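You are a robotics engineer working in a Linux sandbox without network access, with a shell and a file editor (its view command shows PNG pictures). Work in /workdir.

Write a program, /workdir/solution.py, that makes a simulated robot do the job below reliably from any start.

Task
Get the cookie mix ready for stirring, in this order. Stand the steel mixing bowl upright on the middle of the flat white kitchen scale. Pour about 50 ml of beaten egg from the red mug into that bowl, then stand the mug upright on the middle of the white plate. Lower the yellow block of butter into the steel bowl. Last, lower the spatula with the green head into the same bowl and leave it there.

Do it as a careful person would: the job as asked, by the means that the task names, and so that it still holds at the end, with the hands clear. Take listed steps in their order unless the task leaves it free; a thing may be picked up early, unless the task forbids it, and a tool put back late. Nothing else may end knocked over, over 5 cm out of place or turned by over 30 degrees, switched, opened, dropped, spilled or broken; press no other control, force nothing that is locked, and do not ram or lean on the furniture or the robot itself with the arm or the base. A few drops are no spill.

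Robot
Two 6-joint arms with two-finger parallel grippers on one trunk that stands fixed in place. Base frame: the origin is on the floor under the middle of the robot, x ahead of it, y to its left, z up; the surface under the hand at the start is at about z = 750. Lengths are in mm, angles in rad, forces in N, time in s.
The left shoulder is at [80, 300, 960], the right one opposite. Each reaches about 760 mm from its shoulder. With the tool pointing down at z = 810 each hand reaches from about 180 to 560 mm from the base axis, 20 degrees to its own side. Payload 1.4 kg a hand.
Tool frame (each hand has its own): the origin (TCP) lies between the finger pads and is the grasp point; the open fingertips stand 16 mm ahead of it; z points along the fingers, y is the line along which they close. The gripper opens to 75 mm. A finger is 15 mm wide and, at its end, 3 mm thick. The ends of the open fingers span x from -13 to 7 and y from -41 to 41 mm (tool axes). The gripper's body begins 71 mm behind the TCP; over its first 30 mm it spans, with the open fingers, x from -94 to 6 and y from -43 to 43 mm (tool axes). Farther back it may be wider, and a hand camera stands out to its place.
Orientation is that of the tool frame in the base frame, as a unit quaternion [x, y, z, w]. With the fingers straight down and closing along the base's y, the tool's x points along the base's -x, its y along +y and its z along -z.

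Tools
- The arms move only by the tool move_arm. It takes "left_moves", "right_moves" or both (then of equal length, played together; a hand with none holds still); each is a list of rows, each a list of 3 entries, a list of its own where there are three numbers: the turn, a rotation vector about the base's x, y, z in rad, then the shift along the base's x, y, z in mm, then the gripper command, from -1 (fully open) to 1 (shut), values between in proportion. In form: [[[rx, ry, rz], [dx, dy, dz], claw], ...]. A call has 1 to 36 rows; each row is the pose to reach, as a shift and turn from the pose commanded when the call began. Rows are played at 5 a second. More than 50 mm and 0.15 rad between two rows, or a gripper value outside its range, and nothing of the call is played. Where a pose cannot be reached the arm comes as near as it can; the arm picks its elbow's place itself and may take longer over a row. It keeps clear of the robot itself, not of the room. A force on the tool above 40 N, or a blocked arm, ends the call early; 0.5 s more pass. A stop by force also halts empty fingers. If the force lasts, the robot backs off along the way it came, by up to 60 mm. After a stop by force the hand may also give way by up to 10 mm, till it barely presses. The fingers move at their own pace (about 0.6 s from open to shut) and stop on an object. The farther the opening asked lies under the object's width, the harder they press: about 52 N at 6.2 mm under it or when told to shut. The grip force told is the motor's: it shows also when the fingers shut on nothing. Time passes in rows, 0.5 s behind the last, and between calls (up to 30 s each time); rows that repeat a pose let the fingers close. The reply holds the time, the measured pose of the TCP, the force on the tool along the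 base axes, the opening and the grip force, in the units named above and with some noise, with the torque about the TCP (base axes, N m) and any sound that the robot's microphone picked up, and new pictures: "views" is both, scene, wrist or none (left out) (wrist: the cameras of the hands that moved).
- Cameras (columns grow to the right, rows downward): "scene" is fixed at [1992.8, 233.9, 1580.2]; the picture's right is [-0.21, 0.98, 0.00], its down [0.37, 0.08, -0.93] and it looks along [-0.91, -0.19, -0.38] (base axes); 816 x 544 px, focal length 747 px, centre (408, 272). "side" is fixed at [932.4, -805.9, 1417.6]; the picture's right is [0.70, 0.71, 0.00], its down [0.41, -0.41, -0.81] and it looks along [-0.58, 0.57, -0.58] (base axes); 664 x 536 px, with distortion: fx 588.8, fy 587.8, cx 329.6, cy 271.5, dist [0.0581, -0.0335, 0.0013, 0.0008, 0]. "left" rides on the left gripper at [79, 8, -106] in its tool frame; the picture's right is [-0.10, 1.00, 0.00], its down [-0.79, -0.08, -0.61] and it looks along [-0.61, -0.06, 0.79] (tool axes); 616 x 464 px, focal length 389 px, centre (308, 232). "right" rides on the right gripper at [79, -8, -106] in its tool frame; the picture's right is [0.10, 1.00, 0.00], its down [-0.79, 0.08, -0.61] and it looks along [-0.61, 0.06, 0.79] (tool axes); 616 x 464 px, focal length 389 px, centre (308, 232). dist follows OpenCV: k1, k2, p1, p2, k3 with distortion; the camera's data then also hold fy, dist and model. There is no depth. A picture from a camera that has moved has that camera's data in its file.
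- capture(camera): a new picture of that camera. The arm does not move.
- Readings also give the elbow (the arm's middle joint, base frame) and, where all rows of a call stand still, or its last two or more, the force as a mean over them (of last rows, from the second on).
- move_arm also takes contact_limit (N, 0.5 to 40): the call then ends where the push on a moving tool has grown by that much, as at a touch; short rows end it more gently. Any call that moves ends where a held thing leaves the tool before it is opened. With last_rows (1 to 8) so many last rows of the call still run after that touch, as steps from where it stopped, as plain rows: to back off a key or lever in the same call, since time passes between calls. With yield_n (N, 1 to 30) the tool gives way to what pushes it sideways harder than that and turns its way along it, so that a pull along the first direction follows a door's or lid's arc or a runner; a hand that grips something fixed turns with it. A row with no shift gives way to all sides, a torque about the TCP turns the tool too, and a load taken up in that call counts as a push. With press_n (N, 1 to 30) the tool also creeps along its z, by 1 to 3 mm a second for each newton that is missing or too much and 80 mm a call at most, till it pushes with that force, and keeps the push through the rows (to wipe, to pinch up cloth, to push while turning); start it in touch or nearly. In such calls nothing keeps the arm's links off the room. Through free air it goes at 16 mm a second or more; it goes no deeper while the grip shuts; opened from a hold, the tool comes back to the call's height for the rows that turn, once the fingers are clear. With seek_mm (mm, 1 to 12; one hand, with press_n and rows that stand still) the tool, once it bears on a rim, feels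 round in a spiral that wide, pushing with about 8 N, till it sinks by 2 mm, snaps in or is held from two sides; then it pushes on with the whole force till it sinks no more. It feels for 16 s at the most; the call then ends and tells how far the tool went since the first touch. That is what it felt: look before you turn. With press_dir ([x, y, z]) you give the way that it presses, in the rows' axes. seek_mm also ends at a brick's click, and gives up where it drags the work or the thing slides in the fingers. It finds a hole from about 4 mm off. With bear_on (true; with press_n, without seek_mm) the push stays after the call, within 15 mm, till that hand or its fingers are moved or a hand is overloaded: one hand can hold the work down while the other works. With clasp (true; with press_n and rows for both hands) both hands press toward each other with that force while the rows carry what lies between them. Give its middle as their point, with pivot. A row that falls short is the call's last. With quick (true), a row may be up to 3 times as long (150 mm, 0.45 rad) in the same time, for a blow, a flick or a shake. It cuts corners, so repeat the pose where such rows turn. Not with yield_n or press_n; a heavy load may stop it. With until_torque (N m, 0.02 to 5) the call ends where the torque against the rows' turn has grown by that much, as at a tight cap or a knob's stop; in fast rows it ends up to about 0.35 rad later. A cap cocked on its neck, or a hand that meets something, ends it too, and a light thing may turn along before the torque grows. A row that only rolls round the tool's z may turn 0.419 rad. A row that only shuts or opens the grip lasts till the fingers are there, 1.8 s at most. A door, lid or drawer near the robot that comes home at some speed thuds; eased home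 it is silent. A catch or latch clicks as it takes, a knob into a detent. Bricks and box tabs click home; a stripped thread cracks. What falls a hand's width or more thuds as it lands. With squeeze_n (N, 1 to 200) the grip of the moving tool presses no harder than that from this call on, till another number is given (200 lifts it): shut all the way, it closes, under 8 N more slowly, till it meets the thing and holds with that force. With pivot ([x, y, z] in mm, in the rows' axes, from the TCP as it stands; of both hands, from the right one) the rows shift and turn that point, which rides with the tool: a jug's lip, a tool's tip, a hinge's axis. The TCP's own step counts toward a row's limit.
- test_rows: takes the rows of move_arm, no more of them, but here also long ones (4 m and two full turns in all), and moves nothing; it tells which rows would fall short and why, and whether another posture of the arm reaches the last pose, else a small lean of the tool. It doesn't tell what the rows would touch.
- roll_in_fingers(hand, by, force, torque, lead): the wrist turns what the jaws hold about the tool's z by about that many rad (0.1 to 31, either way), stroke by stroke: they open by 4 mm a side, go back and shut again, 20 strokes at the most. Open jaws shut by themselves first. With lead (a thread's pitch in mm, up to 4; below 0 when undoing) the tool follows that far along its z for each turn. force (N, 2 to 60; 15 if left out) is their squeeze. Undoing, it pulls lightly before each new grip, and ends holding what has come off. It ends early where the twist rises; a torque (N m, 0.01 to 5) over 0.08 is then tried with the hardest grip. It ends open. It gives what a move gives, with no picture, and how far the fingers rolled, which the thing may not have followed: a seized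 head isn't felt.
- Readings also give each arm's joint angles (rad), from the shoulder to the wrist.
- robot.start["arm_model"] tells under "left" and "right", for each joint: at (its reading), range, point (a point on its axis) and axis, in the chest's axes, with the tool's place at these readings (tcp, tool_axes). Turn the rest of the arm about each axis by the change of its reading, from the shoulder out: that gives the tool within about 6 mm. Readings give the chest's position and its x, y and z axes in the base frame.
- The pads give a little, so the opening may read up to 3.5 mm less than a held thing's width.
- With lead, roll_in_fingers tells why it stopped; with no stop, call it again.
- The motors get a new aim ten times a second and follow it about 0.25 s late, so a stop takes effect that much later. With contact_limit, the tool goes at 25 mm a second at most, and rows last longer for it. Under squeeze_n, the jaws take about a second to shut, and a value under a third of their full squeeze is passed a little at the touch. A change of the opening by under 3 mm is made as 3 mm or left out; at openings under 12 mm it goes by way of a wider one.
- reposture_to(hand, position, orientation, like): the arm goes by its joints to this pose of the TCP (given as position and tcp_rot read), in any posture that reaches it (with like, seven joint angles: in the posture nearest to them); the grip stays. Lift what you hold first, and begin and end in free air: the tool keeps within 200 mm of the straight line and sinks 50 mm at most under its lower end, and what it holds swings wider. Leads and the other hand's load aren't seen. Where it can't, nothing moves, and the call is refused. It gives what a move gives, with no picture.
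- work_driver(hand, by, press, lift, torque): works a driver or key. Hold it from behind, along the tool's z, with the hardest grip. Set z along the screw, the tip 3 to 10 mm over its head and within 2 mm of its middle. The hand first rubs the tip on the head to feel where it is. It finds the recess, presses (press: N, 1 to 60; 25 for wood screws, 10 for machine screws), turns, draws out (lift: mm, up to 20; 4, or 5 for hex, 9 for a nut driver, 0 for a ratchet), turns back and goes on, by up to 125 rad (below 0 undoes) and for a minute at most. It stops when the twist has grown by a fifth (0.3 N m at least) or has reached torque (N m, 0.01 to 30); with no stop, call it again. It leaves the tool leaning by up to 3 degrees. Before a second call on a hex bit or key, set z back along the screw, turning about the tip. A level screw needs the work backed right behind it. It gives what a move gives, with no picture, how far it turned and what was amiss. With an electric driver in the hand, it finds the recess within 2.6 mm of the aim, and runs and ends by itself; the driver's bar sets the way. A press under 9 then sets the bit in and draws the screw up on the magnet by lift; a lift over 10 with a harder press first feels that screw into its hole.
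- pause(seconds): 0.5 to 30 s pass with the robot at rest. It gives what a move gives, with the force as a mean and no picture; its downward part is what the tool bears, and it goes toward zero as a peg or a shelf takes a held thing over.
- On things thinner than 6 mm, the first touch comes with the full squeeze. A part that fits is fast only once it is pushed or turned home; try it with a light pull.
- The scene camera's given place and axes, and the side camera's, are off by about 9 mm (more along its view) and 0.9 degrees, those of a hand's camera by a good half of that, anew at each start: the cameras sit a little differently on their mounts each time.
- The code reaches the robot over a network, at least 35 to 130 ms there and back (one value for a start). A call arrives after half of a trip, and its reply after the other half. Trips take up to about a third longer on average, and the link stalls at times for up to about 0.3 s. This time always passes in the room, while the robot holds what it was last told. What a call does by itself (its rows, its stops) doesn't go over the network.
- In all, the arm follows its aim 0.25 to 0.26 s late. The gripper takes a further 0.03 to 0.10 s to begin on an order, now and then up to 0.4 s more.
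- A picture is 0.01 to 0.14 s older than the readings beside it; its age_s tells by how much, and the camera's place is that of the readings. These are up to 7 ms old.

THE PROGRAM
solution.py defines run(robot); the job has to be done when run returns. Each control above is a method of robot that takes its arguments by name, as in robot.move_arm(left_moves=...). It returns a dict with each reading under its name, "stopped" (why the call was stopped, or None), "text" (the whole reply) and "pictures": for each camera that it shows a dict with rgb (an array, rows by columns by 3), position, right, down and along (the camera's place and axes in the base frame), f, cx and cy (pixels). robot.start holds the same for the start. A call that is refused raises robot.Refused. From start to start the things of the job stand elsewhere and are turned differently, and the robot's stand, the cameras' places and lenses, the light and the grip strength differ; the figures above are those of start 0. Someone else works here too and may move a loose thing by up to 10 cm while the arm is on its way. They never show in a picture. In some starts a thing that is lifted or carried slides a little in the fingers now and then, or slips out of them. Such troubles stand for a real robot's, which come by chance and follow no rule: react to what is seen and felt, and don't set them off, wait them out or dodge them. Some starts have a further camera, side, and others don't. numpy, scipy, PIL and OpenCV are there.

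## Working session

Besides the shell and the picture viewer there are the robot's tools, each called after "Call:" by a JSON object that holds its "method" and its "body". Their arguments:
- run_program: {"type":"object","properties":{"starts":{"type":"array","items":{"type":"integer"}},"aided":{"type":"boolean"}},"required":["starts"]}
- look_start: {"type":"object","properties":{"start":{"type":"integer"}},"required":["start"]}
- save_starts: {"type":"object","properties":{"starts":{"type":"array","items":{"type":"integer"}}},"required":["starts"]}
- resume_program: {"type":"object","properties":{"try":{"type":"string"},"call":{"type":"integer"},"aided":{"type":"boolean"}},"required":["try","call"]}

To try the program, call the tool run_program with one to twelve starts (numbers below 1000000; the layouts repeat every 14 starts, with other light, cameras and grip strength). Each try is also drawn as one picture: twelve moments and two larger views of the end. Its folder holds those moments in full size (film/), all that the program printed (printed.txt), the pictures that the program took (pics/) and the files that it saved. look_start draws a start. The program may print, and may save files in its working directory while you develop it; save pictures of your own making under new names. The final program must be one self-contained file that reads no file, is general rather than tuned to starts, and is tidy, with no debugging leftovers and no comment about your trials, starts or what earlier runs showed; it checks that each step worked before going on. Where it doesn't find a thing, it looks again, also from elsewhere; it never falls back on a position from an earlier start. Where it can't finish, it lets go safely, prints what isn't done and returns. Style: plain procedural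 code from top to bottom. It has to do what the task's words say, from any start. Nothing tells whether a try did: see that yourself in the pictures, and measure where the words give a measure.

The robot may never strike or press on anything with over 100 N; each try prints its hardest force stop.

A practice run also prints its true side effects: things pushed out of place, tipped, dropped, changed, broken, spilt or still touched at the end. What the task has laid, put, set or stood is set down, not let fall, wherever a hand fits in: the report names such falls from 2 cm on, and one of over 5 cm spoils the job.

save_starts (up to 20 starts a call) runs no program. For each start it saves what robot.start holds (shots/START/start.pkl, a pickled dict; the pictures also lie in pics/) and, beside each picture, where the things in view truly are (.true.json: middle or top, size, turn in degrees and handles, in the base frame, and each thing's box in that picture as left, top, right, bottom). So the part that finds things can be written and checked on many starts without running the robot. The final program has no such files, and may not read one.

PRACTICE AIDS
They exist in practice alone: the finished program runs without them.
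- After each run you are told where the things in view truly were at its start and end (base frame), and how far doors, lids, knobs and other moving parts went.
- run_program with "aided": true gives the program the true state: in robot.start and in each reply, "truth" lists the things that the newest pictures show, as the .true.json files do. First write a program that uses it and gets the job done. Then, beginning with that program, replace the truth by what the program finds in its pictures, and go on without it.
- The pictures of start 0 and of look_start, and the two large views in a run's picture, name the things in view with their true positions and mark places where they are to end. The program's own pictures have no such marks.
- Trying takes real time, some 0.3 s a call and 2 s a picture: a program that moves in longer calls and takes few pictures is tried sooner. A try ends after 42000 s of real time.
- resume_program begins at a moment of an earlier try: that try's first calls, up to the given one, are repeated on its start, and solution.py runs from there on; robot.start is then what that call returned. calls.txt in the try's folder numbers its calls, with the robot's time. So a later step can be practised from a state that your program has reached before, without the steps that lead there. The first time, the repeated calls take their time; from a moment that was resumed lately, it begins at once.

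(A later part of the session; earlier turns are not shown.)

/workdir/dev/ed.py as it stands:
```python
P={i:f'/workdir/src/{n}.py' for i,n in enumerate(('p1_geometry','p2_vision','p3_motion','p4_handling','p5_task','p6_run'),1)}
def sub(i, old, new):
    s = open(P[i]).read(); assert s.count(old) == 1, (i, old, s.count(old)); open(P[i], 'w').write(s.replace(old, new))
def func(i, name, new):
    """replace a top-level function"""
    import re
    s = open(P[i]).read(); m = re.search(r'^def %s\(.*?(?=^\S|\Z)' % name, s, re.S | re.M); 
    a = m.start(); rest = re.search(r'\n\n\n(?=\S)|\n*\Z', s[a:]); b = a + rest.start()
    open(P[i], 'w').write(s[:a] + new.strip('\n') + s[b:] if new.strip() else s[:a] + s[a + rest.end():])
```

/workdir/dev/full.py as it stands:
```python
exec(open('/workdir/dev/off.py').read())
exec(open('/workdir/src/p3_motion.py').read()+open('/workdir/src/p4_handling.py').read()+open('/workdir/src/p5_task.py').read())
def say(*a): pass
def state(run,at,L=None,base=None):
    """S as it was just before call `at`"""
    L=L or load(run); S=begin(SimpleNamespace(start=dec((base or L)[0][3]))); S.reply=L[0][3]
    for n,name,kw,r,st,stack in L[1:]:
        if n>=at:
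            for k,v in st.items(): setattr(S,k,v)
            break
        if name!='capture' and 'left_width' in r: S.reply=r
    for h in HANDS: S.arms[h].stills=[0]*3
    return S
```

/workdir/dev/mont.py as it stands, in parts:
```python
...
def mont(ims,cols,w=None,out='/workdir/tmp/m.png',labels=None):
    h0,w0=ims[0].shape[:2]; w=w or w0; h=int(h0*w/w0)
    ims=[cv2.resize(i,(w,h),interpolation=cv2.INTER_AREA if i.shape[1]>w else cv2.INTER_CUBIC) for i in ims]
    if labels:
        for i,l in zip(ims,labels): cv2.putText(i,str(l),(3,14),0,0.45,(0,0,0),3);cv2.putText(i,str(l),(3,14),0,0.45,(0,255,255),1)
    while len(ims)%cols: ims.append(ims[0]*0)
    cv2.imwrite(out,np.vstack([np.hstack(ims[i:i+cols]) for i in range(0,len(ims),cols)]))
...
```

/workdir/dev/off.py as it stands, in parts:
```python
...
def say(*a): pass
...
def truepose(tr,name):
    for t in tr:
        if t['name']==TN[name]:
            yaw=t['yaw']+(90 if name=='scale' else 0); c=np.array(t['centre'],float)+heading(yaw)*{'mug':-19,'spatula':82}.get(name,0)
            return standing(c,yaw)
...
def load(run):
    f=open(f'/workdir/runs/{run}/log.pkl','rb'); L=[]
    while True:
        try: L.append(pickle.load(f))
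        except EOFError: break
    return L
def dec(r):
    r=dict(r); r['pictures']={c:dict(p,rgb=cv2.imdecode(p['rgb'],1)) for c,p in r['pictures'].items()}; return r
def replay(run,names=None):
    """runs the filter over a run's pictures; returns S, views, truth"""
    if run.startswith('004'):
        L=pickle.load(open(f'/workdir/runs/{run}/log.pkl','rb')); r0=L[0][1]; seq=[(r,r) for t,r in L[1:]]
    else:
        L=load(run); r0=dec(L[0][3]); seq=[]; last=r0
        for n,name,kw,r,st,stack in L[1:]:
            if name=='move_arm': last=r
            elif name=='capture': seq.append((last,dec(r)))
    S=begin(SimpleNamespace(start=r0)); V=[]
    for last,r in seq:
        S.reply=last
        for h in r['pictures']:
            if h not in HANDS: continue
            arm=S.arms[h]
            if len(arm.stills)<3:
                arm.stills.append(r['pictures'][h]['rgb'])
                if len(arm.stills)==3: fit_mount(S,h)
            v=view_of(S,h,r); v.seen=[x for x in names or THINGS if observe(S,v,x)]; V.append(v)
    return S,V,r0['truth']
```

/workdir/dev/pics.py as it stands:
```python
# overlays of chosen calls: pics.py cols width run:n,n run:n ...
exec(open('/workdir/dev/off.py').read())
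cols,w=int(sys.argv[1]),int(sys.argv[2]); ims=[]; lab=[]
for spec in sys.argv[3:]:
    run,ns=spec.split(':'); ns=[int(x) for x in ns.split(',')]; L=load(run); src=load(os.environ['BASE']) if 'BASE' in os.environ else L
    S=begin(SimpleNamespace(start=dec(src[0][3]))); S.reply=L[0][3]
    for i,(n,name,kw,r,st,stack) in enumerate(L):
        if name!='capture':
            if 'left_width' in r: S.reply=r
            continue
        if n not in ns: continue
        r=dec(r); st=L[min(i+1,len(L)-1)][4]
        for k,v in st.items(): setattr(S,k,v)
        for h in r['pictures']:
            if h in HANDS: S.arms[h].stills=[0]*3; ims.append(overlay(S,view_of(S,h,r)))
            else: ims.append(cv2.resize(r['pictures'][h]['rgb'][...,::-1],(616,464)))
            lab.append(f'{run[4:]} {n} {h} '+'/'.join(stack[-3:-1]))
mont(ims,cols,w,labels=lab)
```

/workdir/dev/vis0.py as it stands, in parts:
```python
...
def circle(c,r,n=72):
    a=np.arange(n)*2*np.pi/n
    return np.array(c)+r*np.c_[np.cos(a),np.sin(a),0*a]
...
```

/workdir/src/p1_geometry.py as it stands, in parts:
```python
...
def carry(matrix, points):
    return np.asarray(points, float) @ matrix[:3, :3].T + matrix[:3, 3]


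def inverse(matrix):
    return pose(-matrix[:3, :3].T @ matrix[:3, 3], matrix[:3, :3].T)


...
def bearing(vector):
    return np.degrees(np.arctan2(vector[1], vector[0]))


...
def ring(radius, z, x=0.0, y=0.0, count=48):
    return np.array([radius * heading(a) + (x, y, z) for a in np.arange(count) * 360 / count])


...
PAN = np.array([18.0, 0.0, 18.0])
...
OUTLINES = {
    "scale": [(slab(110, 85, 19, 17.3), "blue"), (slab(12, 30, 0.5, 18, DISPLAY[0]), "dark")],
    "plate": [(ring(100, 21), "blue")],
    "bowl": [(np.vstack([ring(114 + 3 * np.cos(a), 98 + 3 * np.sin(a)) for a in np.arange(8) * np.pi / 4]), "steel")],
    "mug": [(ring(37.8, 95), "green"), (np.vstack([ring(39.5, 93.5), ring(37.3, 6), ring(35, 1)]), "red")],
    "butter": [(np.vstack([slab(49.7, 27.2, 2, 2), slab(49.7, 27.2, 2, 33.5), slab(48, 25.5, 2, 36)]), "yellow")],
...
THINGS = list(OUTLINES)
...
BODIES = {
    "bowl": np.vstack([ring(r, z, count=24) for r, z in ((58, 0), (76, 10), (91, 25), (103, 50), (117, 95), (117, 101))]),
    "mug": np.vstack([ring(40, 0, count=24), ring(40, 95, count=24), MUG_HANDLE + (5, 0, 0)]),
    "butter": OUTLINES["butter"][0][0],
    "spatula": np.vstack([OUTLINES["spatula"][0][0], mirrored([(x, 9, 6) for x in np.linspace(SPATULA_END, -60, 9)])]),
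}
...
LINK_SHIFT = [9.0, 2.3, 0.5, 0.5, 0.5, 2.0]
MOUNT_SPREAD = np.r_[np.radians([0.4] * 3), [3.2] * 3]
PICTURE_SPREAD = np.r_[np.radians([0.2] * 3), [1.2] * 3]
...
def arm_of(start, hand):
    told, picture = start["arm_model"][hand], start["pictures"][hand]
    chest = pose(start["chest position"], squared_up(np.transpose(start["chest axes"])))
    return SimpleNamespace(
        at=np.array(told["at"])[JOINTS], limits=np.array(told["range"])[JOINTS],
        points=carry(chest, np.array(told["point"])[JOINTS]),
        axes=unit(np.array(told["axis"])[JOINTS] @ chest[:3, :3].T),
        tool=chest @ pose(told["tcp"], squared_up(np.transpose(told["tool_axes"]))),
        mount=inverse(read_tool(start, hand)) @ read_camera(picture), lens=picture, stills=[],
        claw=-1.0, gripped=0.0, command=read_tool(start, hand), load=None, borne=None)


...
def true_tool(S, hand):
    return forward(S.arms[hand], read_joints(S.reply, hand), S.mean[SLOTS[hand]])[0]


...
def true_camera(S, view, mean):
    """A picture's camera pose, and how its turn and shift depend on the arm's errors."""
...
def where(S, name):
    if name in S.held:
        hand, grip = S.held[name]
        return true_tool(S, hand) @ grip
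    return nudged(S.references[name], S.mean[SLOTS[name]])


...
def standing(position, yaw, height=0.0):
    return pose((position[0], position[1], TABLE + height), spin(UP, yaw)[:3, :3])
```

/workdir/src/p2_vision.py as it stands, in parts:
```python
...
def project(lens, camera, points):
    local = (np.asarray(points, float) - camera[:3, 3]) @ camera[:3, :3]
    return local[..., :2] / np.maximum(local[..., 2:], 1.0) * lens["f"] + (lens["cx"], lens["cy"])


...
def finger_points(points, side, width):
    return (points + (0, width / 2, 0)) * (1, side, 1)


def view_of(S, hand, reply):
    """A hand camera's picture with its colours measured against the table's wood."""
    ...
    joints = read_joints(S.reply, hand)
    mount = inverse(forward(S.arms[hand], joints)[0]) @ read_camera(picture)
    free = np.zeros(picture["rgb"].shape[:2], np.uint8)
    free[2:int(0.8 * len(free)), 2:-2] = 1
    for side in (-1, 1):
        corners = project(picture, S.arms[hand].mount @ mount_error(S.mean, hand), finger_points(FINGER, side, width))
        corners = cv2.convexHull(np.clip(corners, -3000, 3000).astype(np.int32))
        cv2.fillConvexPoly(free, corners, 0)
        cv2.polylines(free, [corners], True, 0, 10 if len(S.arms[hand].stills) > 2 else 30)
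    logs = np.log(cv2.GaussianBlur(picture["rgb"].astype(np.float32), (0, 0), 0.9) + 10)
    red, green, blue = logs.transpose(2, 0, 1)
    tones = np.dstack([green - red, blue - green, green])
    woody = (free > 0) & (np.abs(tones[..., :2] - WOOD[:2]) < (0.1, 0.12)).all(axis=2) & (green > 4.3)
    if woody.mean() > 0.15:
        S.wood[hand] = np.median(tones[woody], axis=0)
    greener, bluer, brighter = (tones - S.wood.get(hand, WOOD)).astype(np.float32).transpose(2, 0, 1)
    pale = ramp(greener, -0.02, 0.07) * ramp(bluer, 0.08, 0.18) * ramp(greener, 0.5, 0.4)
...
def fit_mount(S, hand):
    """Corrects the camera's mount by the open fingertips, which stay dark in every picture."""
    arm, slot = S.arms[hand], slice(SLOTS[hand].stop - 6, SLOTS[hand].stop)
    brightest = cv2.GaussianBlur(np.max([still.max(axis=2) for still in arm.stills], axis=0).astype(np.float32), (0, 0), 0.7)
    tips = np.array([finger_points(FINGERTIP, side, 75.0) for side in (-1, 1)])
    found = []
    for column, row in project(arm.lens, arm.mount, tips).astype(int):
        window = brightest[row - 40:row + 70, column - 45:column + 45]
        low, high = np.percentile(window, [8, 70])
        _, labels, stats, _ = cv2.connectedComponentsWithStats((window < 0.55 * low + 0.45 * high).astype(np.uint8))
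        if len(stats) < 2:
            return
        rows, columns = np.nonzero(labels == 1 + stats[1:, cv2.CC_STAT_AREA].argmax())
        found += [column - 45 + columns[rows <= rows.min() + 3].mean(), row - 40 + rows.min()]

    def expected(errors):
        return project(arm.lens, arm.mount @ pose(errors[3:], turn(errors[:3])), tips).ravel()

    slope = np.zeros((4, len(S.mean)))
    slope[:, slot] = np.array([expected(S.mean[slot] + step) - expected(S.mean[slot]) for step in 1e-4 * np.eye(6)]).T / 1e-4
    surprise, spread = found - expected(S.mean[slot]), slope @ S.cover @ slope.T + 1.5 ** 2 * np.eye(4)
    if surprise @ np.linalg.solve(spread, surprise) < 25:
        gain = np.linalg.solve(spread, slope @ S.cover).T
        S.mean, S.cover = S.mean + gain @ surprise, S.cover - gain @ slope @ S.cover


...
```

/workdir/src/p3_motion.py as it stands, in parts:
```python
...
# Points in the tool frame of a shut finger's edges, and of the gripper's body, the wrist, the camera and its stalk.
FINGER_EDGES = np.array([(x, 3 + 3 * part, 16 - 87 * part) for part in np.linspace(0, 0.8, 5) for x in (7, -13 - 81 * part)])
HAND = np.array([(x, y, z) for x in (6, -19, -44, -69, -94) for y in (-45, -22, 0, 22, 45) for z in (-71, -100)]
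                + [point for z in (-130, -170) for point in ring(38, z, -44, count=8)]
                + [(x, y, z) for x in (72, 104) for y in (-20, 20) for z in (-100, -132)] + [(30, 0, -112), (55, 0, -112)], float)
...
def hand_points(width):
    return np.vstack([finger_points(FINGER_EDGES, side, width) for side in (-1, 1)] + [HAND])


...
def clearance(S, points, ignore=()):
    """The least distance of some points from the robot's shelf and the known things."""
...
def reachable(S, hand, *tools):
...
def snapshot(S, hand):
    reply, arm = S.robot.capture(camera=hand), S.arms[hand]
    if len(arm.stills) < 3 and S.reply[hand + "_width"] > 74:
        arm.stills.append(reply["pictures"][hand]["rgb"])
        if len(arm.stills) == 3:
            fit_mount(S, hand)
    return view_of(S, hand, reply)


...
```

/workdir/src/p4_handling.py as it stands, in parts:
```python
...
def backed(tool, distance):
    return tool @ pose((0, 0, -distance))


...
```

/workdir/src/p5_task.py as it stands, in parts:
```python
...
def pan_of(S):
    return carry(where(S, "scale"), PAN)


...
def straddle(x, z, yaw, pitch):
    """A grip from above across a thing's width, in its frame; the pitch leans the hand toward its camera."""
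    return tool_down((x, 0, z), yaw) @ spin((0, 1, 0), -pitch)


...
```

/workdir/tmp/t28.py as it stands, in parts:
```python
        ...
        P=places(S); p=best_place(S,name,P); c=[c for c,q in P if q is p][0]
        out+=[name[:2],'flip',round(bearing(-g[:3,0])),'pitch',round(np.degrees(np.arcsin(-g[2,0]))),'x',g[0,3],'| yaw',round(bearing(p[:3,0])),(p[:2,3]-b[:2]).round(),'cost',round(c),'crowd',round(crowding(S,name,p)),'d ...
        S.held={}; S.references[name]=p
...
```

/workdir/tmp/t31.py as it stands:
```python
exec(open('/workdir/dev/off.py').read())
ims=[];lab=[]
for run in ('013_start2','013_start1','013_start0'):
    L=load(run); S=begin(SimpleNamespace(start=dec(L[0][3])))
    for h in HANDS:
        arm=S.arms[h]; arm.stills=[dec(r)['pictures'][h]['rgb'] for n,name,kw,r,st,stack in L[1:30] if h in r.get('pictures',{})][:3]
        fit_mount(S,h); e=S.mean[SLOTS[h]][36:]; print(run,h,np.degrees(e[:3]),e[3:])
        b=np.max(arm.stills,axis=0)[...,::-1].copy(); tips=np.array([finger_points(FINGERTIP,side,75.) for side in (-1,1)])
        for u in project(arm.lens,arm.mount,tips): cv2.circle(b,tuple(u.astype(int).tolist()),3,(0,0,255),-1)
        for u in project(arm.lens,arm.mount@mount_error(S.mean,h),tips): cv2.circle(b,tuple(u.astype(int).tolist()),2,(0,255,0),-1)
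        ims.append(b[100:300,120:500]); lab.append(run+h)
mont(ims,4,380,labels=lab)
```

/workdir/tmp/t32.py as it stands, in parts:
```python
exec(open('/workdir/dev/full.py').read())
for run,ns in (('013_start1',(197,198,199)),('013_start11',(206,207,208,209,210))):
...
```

View /workdir/tmp/m.png

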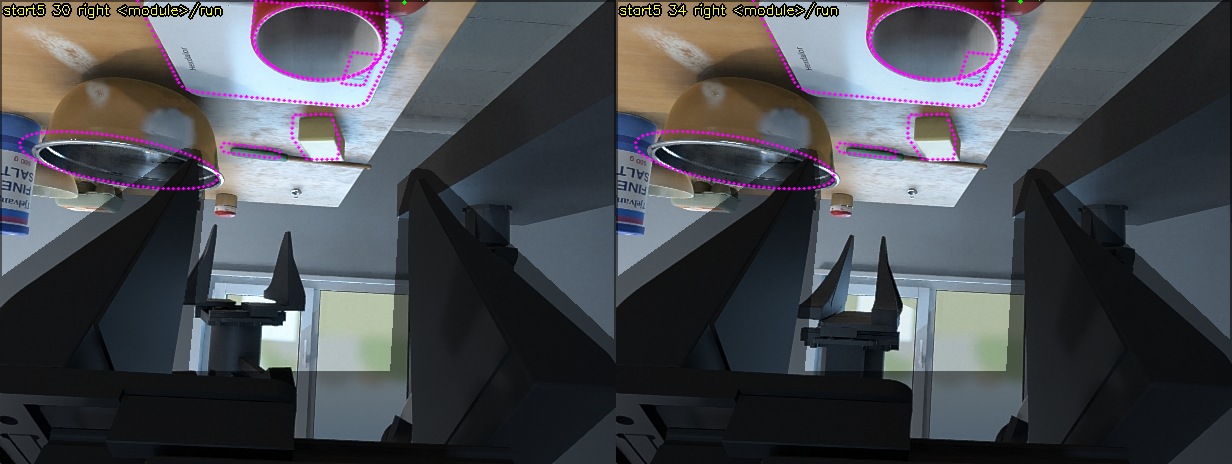

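```bash
cd /workdir && cat > tmp/t33.py <<'E'
exec(open('/workdir/dev/full.py').read())
run='014_start5'; L=load(run); ims=[]
def edges(profile):
    return np.array([(x, np.interp(part,[0,.36,.64,.9,1.0],profile), 16 - 87 * part) for part in np.linspace(0, 1, 7) for x in np.linspace(7, -13 - 81 * part,4)])
FE=edges([3,8,15,25,25])
for n in (30,34,37,42):
    S=state(run,n+1,L); r=dec([x for x in L if x[0]==n][0][3]); v=view_of(S,'right',r); cam=true_camera(S,v,S.mean)[0]
    w=S.reply['left_width']; tool=true_tool(S,'left'); Z=4
    c=project(v.lens,cam,carry(tool,[(-30,0,-50)]))[0].astype(int)
    im=v.lens['rgb'][...,::-1].astype(np.float32); im=(255*(im/255)**0.55).astype(np.uint8)
    x0,y0=max(c[0]-90,0),max(c[1]-90,0); im=cv2.resize(im[y0:y0+180,x0:x0+180],None,fx=Z,fy=Z,interpolation=cv2.INTER_CUBIC)
    for side,col in ((-1,(0,0,255)),(1,(0,255,0))):
        for u in project(v.lens,cam,carry(tool,finger_points(FE,side,w))): cv2.circle(im,tuple(((u-(x0,y0)+0.5)*Z).astype(int).tolist()),3,col,-1)
    for u in project(v.lens,cam,carry(tool,HAND[:50])): cv2.circle(im,tuple(((u-(x0,y0)+0.5)*Z).astype(int).tolist()),2,(255,255,0),-1)
    ims.append(im[::-1,::-1].copy())
mont(ims,2,720)
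E
python3 tmp/t33.py
```

```text
Traceback (most recent call last):
  File "/workdir/tmp/t33.py", line 7, in <module>
    S=state(run,n+1,L); r=dec([x for x in L if x[0]==n][0][3]); v=view_of(S,'right',r); cam=true_camera(S,v,S.mean)[0]
                              ~~~~~~~~~~~~~~~~~~~~~~~~~^^^
IndexError: list index out of range
```

View /workdir/tmp/m.png

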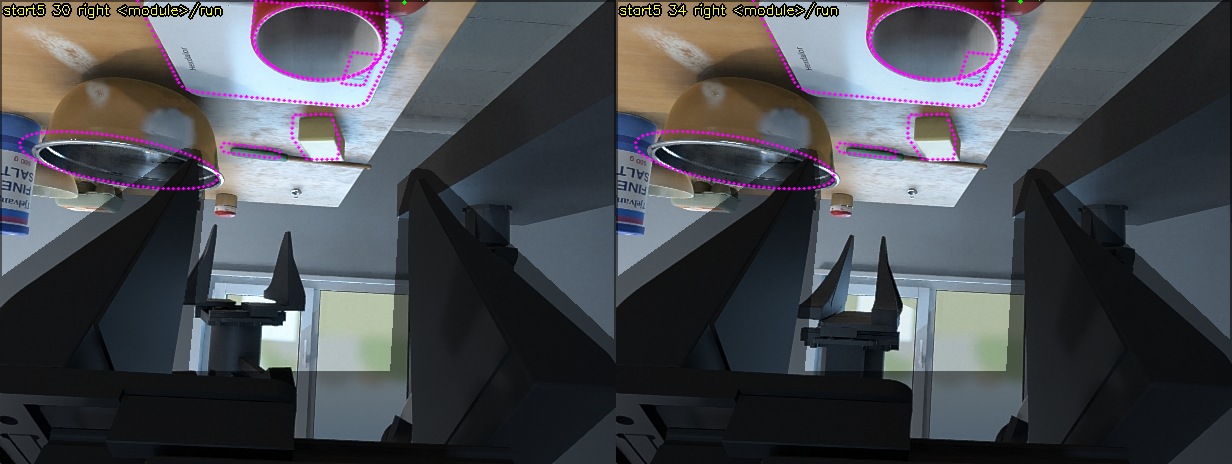

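```bash
cd /workdir && sed -i "s/for n in (30,34,37,42):/for n in [x[0] for x in L if x[1]=='capture' and 'right' in x[3]['pictures']][-4:]:/" tmp/t33.py && python3 tmp/t33.py
```

```text
(no output)
```

View /workdir/tmp/m.png

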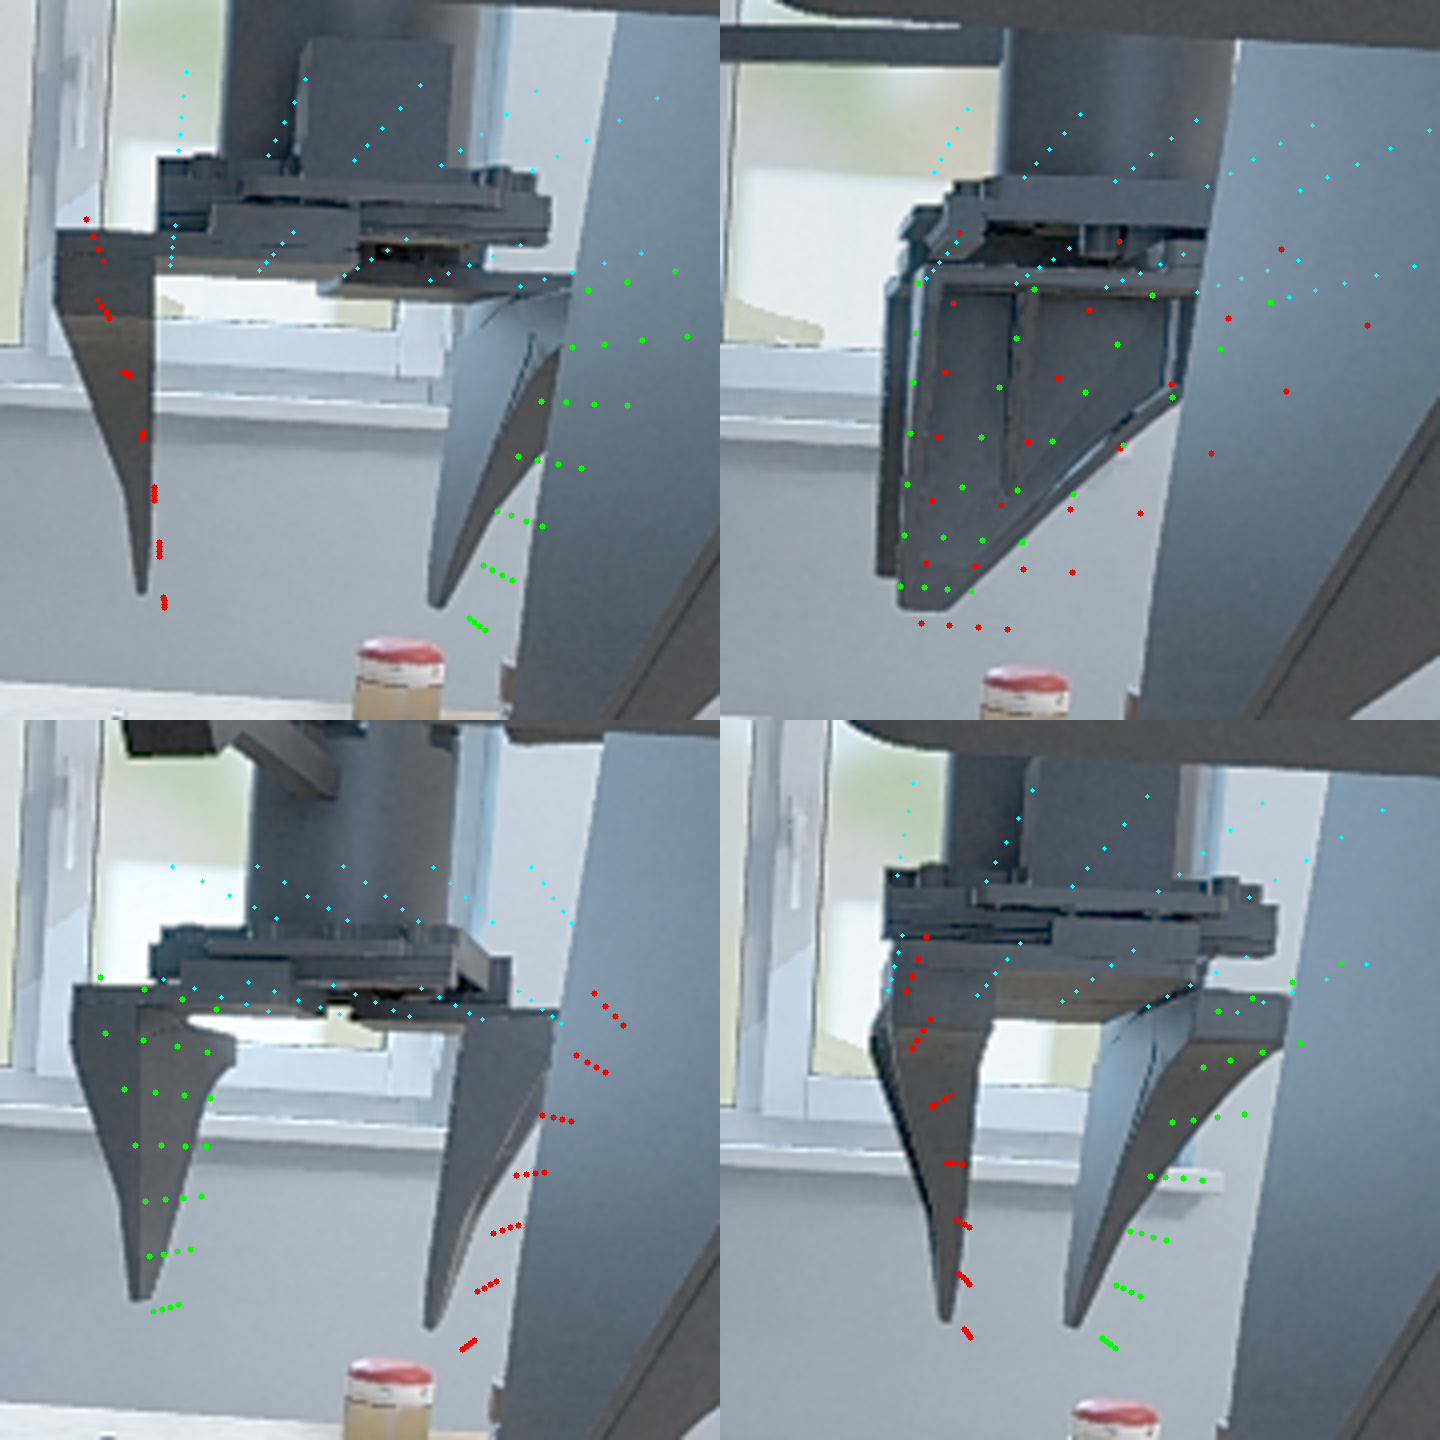

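```bash
cd /workdir && cat > tmp/e1.py <<'E'
exec(open('dev/ed.py').read())
sub(1,"MOUNT_SPREAD = np.r_[np.radians([0.4] * 3), [3.2] * 3]","MOUNT_SPREAD = np.r_[np.radians([0.4] * 3), 3.5, 3.5, 8.0]")
sub(1,"lens=picture, stills=[],","lens=picture, stills=[], calibrated=False,")
sub(2,"10 if len(S.arms[hand].stills) > 2 else 30)","10 if S.arms[hand].calibrated else 50)")
sub(2,"""    if surprise @ np.linalg.solve(spread, surprise) < 25:
""","""    arm.calibrated = surprise @ np.linalg.solve(spread, surprise) < 40
    say('   mount', hand, surprise, surprise @ np.linalg.solve(spread, surprise))
    if arm.calibrated:
""")
sub(3,"""    if len(arm.stills) < 3 and S.reply[hand + "_width"] > 74:
        arm.stills.append(reply["pictures"][hand]["rgb"])
""","""    if not arm.calibrated and S.reply[hand + "_width"] > 74:
        arm.stills = arm.stills[-2:] + [reply["pictures"][hand]["rgb"]]
""")
sub(3,"""FINGER_EDGES = np.array([(x, 3 + 3 * part, 16 - 87 * part) for part in np.linspace(0, 0.8, 5) for x in (7, -13 - 81 * part)])
HAND = np.array([(x, y, z) for x in (6, -19, -44, -69, -94) for y in (-45, -22, 0, 22, 45) for z in (-71, -100)]""",
"""FINGER_EDGES = np.array([(x, y, z) for z, y, back in ((16, 3, -10), (1, 5, -24), (-14, 8, -38), (-28, 12, -52), (-42, 17, -66), (-57, 24, -81), (-76, 26, -90))
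                         for x in np.linspace(7, back, 2 + int(-back / 30))])
HAND = np.array([(x, y, z) for x in (6, -19, -44, -69, -94) for y in (-47, -23, 0, 23, 47) for z in (-71, -100)]""")
E
python3 tmp/e1.py; sed -i 's/S.arms\[h\].stills=\[0\]\*3/S.arms[h].calibrated=True/' dev/*.py; sed -i 's/if len(arm.stills)<3:/if not arm.calibrated:/' dev/off.py
sed -i "s/out+=\[name\[:2\],/room=min(clearance(S,carry(backed(S.references[name]@g,back),hand_points(TAKING[name].opening)),[name]) for back in (0,25,50,80)); out+=[name[:2],'ROOM',round(room),'roll',round(np.degrees(np.arcsin(g[2,1]))),/" tmp/t28.py; python3 tmp/t28.py; python3 tmp/t31.py
```

```text
0 [398.   0.] bu ROOM 20 roll 0 flip 0 pitch -10 x 0.0 | yaw -40 [23. 18.] cost 20 crowd 0 dip 20 up 926 15 || sp ROOM 21 roll 0 flip 0 pitch 20 x -80.0 | yaw -50 [-25. -30.] cost 11 crowd 2 dip 27 up 909 0 ||
1 [448.  50.] bu ROOM 2 roll 0 flip 0 pitch 20 x 0.0 | yaw -40 [-13. -25.] cost 0 crowd 0 dip 0 up 914 0 || sp ROOM 61 roll 0 flip 0 pitch 30 x -80.0 | yaw -30 [25. 30.] cost 10 crowd 0 dip 27 up 909 0 ||
2 [398.   0.] bu ROOM 12 roll 0 flip 180 pitch 10 x 0.0 | yaw 140 [13. 25.] cost 0 crowd 0 dip 0 up 914 0 || sp ROOM 42 roll 0 flip 0 pitch 10 x -80.0 | yaw -50 [-20. -36.] cost 24 crowd 0 dip 17 up 909 0 ||
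3 [398.  50.] bu ROOM 25 roll 0 flip 12 pitch 10 x 0.0 | yaw -60 [-27.  -9.] cost 0 crowd 0 dip 0 up 914 0 || sp ROOM 106 roll 0 flip 0 pitch 30 x -80.0 | yaw -50 [33. 19.] cost 10 crowd 0 dip 27 up 909 0 ||
4 [398. 100.] bu ROOM 24 roll -10 flip 180 pitch 10 x 0.0 | yaw 140 [-13. -25.] cost 0 crowd 0 dip 0 up 920 0 || sp ROOM 36 roll 0 flip 0 pitch 30 x -80.0 | yaw -30 [25. 30.] cost 10 crowd 0 dip 27 up 909 0 ||
5 [398. 100.] bu ROOM 26 roll 0 flip 180 pitch 10 x 0.0 | yaw 140 [-23. -18.] cost 0 crowd 0 dip 0 up 914 0 || sp ROOM 43 roll 0 flip 0 pitch 30 x -80.0 | yaw -30 [25. 30.] cost 10 crowd 0 dip 27 up 909 0 ||
6 [398.   0.] bu ROOM 16 roll 0 flip 0 pitch 30 x 0.0 | yaw -40 [23. 18.] cost 10 crowd 0 dip 10 up 914 0 || sp ROOM 36 roll 0 flip 0 pitch 30 x -80.0 | yaw -50 [-25. -30.] cost 10 crowd 0 dip 27 up 909 0 ||
7 [448. 100.] bu ROOM 19 roll 0 flip 0 pitch 0 x 0.0 | yaw -20 [ 4. 28.] cost 10 crowd 0 dip 10 up 914 0 || sp ROOM 146 roll 0 flip 0 pitch 30 x -80.0 | yaw -30 [-13. -36.] cost 10 crowd 0 dip 27 up 909 0 ||
8 [398.  50.] bu ROOM 24 roll 0 flip 0 pitch -10 x 0.0 | yaw -40 [-13. -25.] cost 20 crowd 0 dip 20 up 922 10 || sp ROOM 151 roll 0 flip 180 pitch 0 x -80.0 | yaw 140 [ 4. 31.] cost 15 crowd 0 dip 26 up 930 10 ||
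9 [348.  50.] bu ROOM 14 roll -10 flip 0 pitch 10 x 0.0 | yaw -40 [-13. -25.] cost 0 crowd 0 dip 0 up 920 0 || sp ROOM 64 roll 0 flip 0 pitch 30 x -80.0 | yaw -40 [30. 25.] cost 10 crowd 0 dip 27 up 909 0 ||
10 [398.  50.] bu ROOM 20 roll 0 flip 0 pitch -10 x 0.0 | yaw -40 [-13. -25.] cost 20 crowd 0 dip 20 up 922 10 || sp ROOM 115 roll 0 flip 180 pitch 0 x -80.0 | yaw 140 [ 4. 31.] cost 15 crowd 0 dip 26 up 930 10 ||
11 [348.   0.] bu ROOM 3 roll -9 flip 180 pitch 30 x 0.0 | yaw 140 [-13. -25.] cost 10 crowd 0 dip 10 up 920 0 || sp ROOM 33 roll 0 flip 180 pitch 0 x -80.0 | yaw 140 [ 4. 31.] cost 15 crowd 0 dip 26 up 918 5 ||
12 [398.  50.] bu ROOM 24 roll 0 flip 0 pitch 10 x 0.0 | yaw -40 [-23. -18.] cost 0 crowd 0 dip 0 up 914 0 || sp ROOM 80 roll 0 flip 0 pitch 30 x -80.0 | yaw -30 [25. 30.] cost 10 crowd 0 dip 27 up 909 0 ||
13 [398.  50.] bu ROOM 20 roll 0 flip 180 pitch 20 x 0.0 | yaw 140 [-13. -25.] cost 0 crowd 0 dip 0 up 914 0 || sp ROOM 130 roll 0 flip 180 pitch 0 x -80.0 | yaw 140 [ 4. 31.] cost 13 crowd 0 dip 26 up 930 10 ||
013_start2 left [-0.14  0.16 -0.08] [ 4.08  3.7  20.29]
013_start2 right [ 0.04  0.01 -0.  ] [ 0.55 -1.67 13.74]
013_start1 left [ 0.12 -0.03  0.06] [-0.58 -3.49 -2.6 ]
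013_start1 right [ 0.02 -0.07  0.11] [-1.48 -0.88  2.5 ]
013_start0 left [ 0.05  0.07 -0.06] [ 1.73 -1.63  0.17]
013_start0 right [ 0.03 -0.01  0.08] [ 0.22 -1.28  8.31]
```

```bash
cd /workdir && cat > tmp/t34.py <<'E'
exec(open('/workdir/dev/full.py').read())
import json
ims=[]
for k in range(14):
    tr=json.load(open(glob.glob(f'/workdir/shots/{k}/pics/*scene.true.json')[0])); tr=tr if isinstance(tr,list) else tr['things']
    R={n:truepose(tr,n) for n in THINGS}; im=np.full((500,400,3),255,np.uint8)
    def px(p): p=np.atleast_2d(p); return np.c_[200-(p[:,1]-100)*0.4*0+(-p[:,1]+100)*0.4, 400-p[:,0]*0.5*0.8].astype(np.int32)
    def poly(p,c): cv2.polylines(im,[cv2.convexHull(px(p))],True,c,1,cv2.LINE_AA)
    pan=carry(R['scale'],PAN)
    poly(carry(R['scale'],OUTLINES['scale'][0][0]),(128,128,128)); poly(ring(117,0)+pan,(255,0,0)); poly(carry(R['bowl'],ring(117,0)),(255,200,200)); poly(carry(R['plate'],ring(100,0)),(0,0,0))
    poly(carry(R['mug'],BODIES['mug']),(0,0,255)); poly(carry(R['butter'],BODIES['butter']),(0,180,220)); poly(carry(R['spatula'],BODIES['spatula']),(0,160,0))
    for y in (300,-300): cv2.circle(im,tuple(px(np.array([80,y,0]))[0].tolist()),4,(0,0,0),-1)
    b=carry(inverse(R['butter']),pan); print(k,'pan in butter frame',b[:2].round(),'butter',R['butter'][:2,3].round(),round(bearing(R['butter'][:3,0])))
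    ims.append(im[90:390])
mont(ims,4,400,labels=[str(k) for k in range(14)])
E
python3 tmp/t34.py
```

```text
0 pan in butter frame [  57. -237.] butter [256. 198.] 22
1 pan in butter frame [ 125. -153.] butter [313. 194.] 4
2 pan in butter frame [-205.   -6.] butter [262. 153.] 130
3 pan in butter frame [  96. -188.] butter [326. 248.] -7
4 pan in butter frame [ 26. 188.] butter [320. 273.] -148
5 pan in butter frame [-217.  -23.] butter [316. 302.] 106
6 pan in butter frame [174.  32.] butter [391. 177.] -98
7 pan in butter frame [-187. -128.] butter [415. 324.] 64
8 pan in butter frame [  52. -241.] butter [260. 254.] 22
9 pan in butter frame [  -1. -180.] butter [308. 226.] 13
10 pan in butter frame [-177.  -69.] butter [374. 238.] 76
11 pan in butter frame [-118.  136.] butter [314. 177.] 150
12 pan in butter frame [215.  67.] butter [271. 236.] -73
13 pan in butter frame [-201.   20.] butter [325. 238.] 117
```

View /workdir/tmp/m.png

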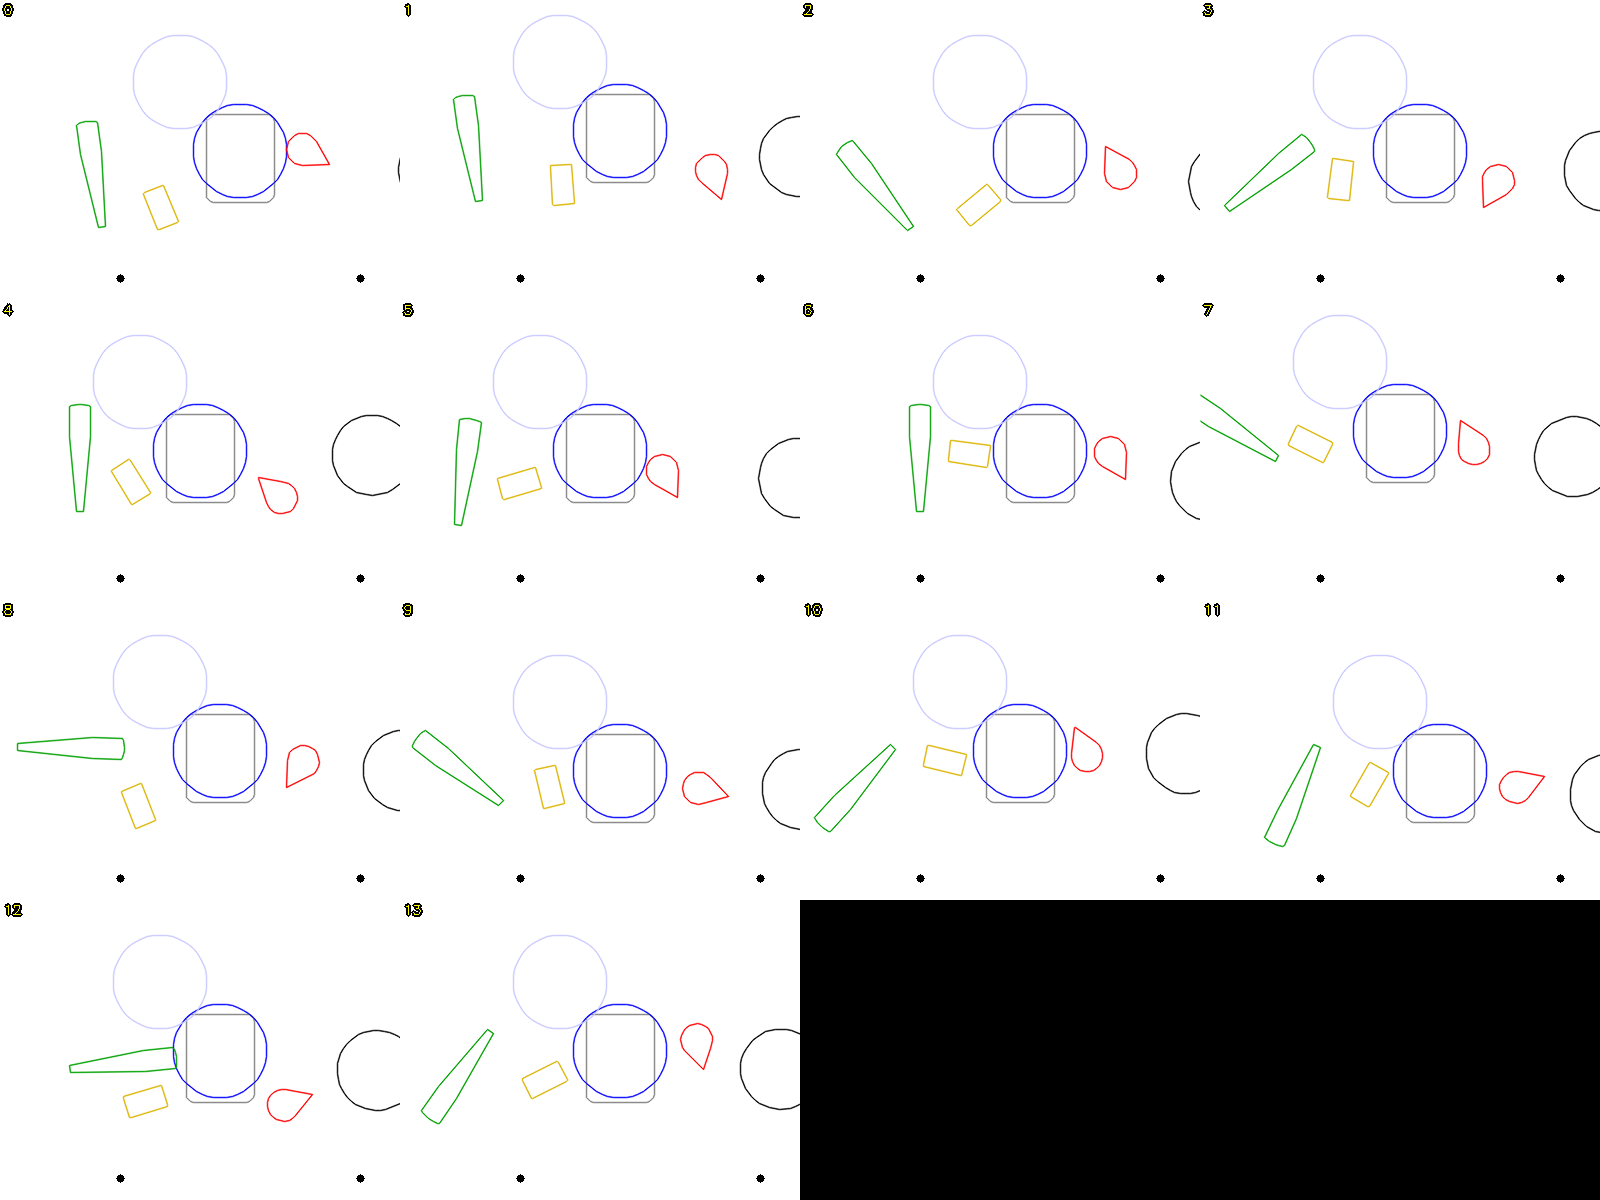

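```bash
cd /workdir && cat > tmp/t35.py <<'E'
exec(open('/workdir/dev/full.py').read())
import json
S0=state('012_start8',197)
for k in (1,11,9,2):
    tr=json.load(open(glob.glob(f'/workdir/shots/{k}/pics/*scene.true.json')[0])); tr=tr if isinstance(tr,list) else tr['things']
    S=S0; S.held={}; S.mean[:]=0; S.references={n:truepose(tr,n) for n in THINGS}
    S.references['bowl']=standing(pan_of(S),0,18); S.references['mug']=standing(S.references['plate'][:3,3],0,5); T=where(S,'butter')
    print('layout',k); pts=hand_points(72)
    for flip in (0,180):
        for x in (-14,0,14):
          for skew in (-18,0,18):
            row=[]
            for pitch in range(-20,51,10):
                g=straddle(x,22,flip+skew,pitch)
                room=min(clearance(S,carry(backed(T@g,back),pts),['butter']) for back in (0,25,50,80))
                row.append(f'{room:4.0f}'+(' ' if reachable(S,'left',T@g,backed(T@g,100)) else '*'))
            if any('*' not in r and float(r)>8 for r in row): print('  ',flip,x,skew,*row)
E
python3 tmp/t35.py
```

```text
layout 1
   0 -14 18   11    12    10    11    -7   -26   -36   -13 
layout 11
   180 -14 -18  -48   -43   -35   -27   -16    -7     4    14 
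layout 9
   0 -14 18   17    10     5     1    -3   -21   -30   -13 
   0 0 18   21    12     5     1    -4   -20   -28   -13 
   0 14 0    9     6     4     2     4   -21   -28   -13 
   0 14 18   26    16     7     1    -4    -7   -24   -13 
layout 2
   180 -14 -18  -39   -28   -22   -10     2    21    22    17 
   180 0 -18  -33   -19    -8     2    14    20    13     8 
   180 0 0  -24   -15    -1    12    -6   -21   -28   -15*
   180 14 -18  -20   -11    -1    15    23    11     4    -1*
```

```bash
cd /workdir && sed -i 's/for x in (-14,0,14):/for x in (-38,38):/; s/for skew in (-18,0,18):/for skew in (-15,0,15):/; s/for k in (1,11,9,2)/for k in (1,11,9)/' tmp/t35.py && python3 tmp/t35.py; python3 - <<'E'
exec(open('/workdir/dev/full.py').read())
S=state('012_start8',197); print(S.arms['left'].limits, S.arms['left'].points, S.arms['left'].axes)
E
```

```text
layout 1
   0 -38 15   12    14    14    -4   -25   -38   -37   -32 
layout 11
layout 9
   0 -38 15   11     8     6    -3   -22   -38   -37   -26 
   0 38 0   19    12     7     3     2    -1   -20   -13 
   0 38 15   35    23    12     2    -4    -6    -6    -6 
[[-2.58  3.02]
 [-1.54  2.06]
 [ 0.03  3.05]
 [-1.54  1.54]
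 [ 0.03  3.11]
 [-2.06  2.06]] [[  60.   299.8  919.1]
 [  80.   299.8  960. ]
 [ 198.4  299.6 1196. ]
 [ 440.7  299.3 1125.9]
 [ 480.1  299.3 1051.8]
 [ 440.5  299.6 1016.6]] [[ 0.    0.   -1.  ]
 [ 0.    1.    0.  ]
 [ 0.    1.    0.  ]
 [ 0.    1.    0.  ]
 [ 1.   -0.   -0.  ]
 [ 0.   -0.01  1.  ]]
```

View /workdir/start0/pics/000_side.png

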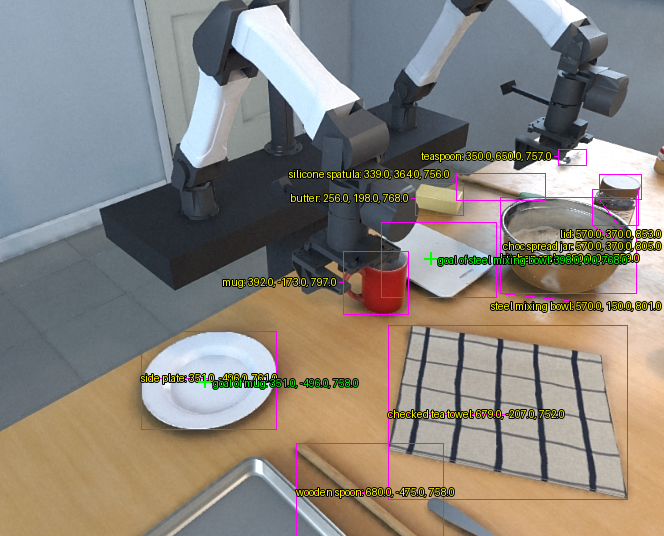

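```bash
cd /workdir && for r in 013_start0 013_start1 013_start5 013_start8 013_start11 012_start3; do echo $r $(grep -B1 'bowl seen' runs/$r/out.txt | grep -o '#[0-9]*\|seen [A-Za-z]*' | tr '\n' ' '); done
```

```text
013_start0 #77 seen False #181 seen True #206 seen True
013_start1 #86 seen False #209 seen False #241 seen True
013_start5 #75 seen False #184 seen True #206 seen True
013_start8 #78 seen False #184 seen True #213 seen False
013_start11 #107 seen False #212 seen False #233 seen False
012_start3 #81 seen False #191 seen True #212 seen True
```

```bash
cd /workdir && python3 dev/pics.py 4 440 013_start0:78,182,207 013_start1:87,210,242 013_start5:76 013_start8:79,214 013_start11:108,213,234
```

```text
(no output)
```

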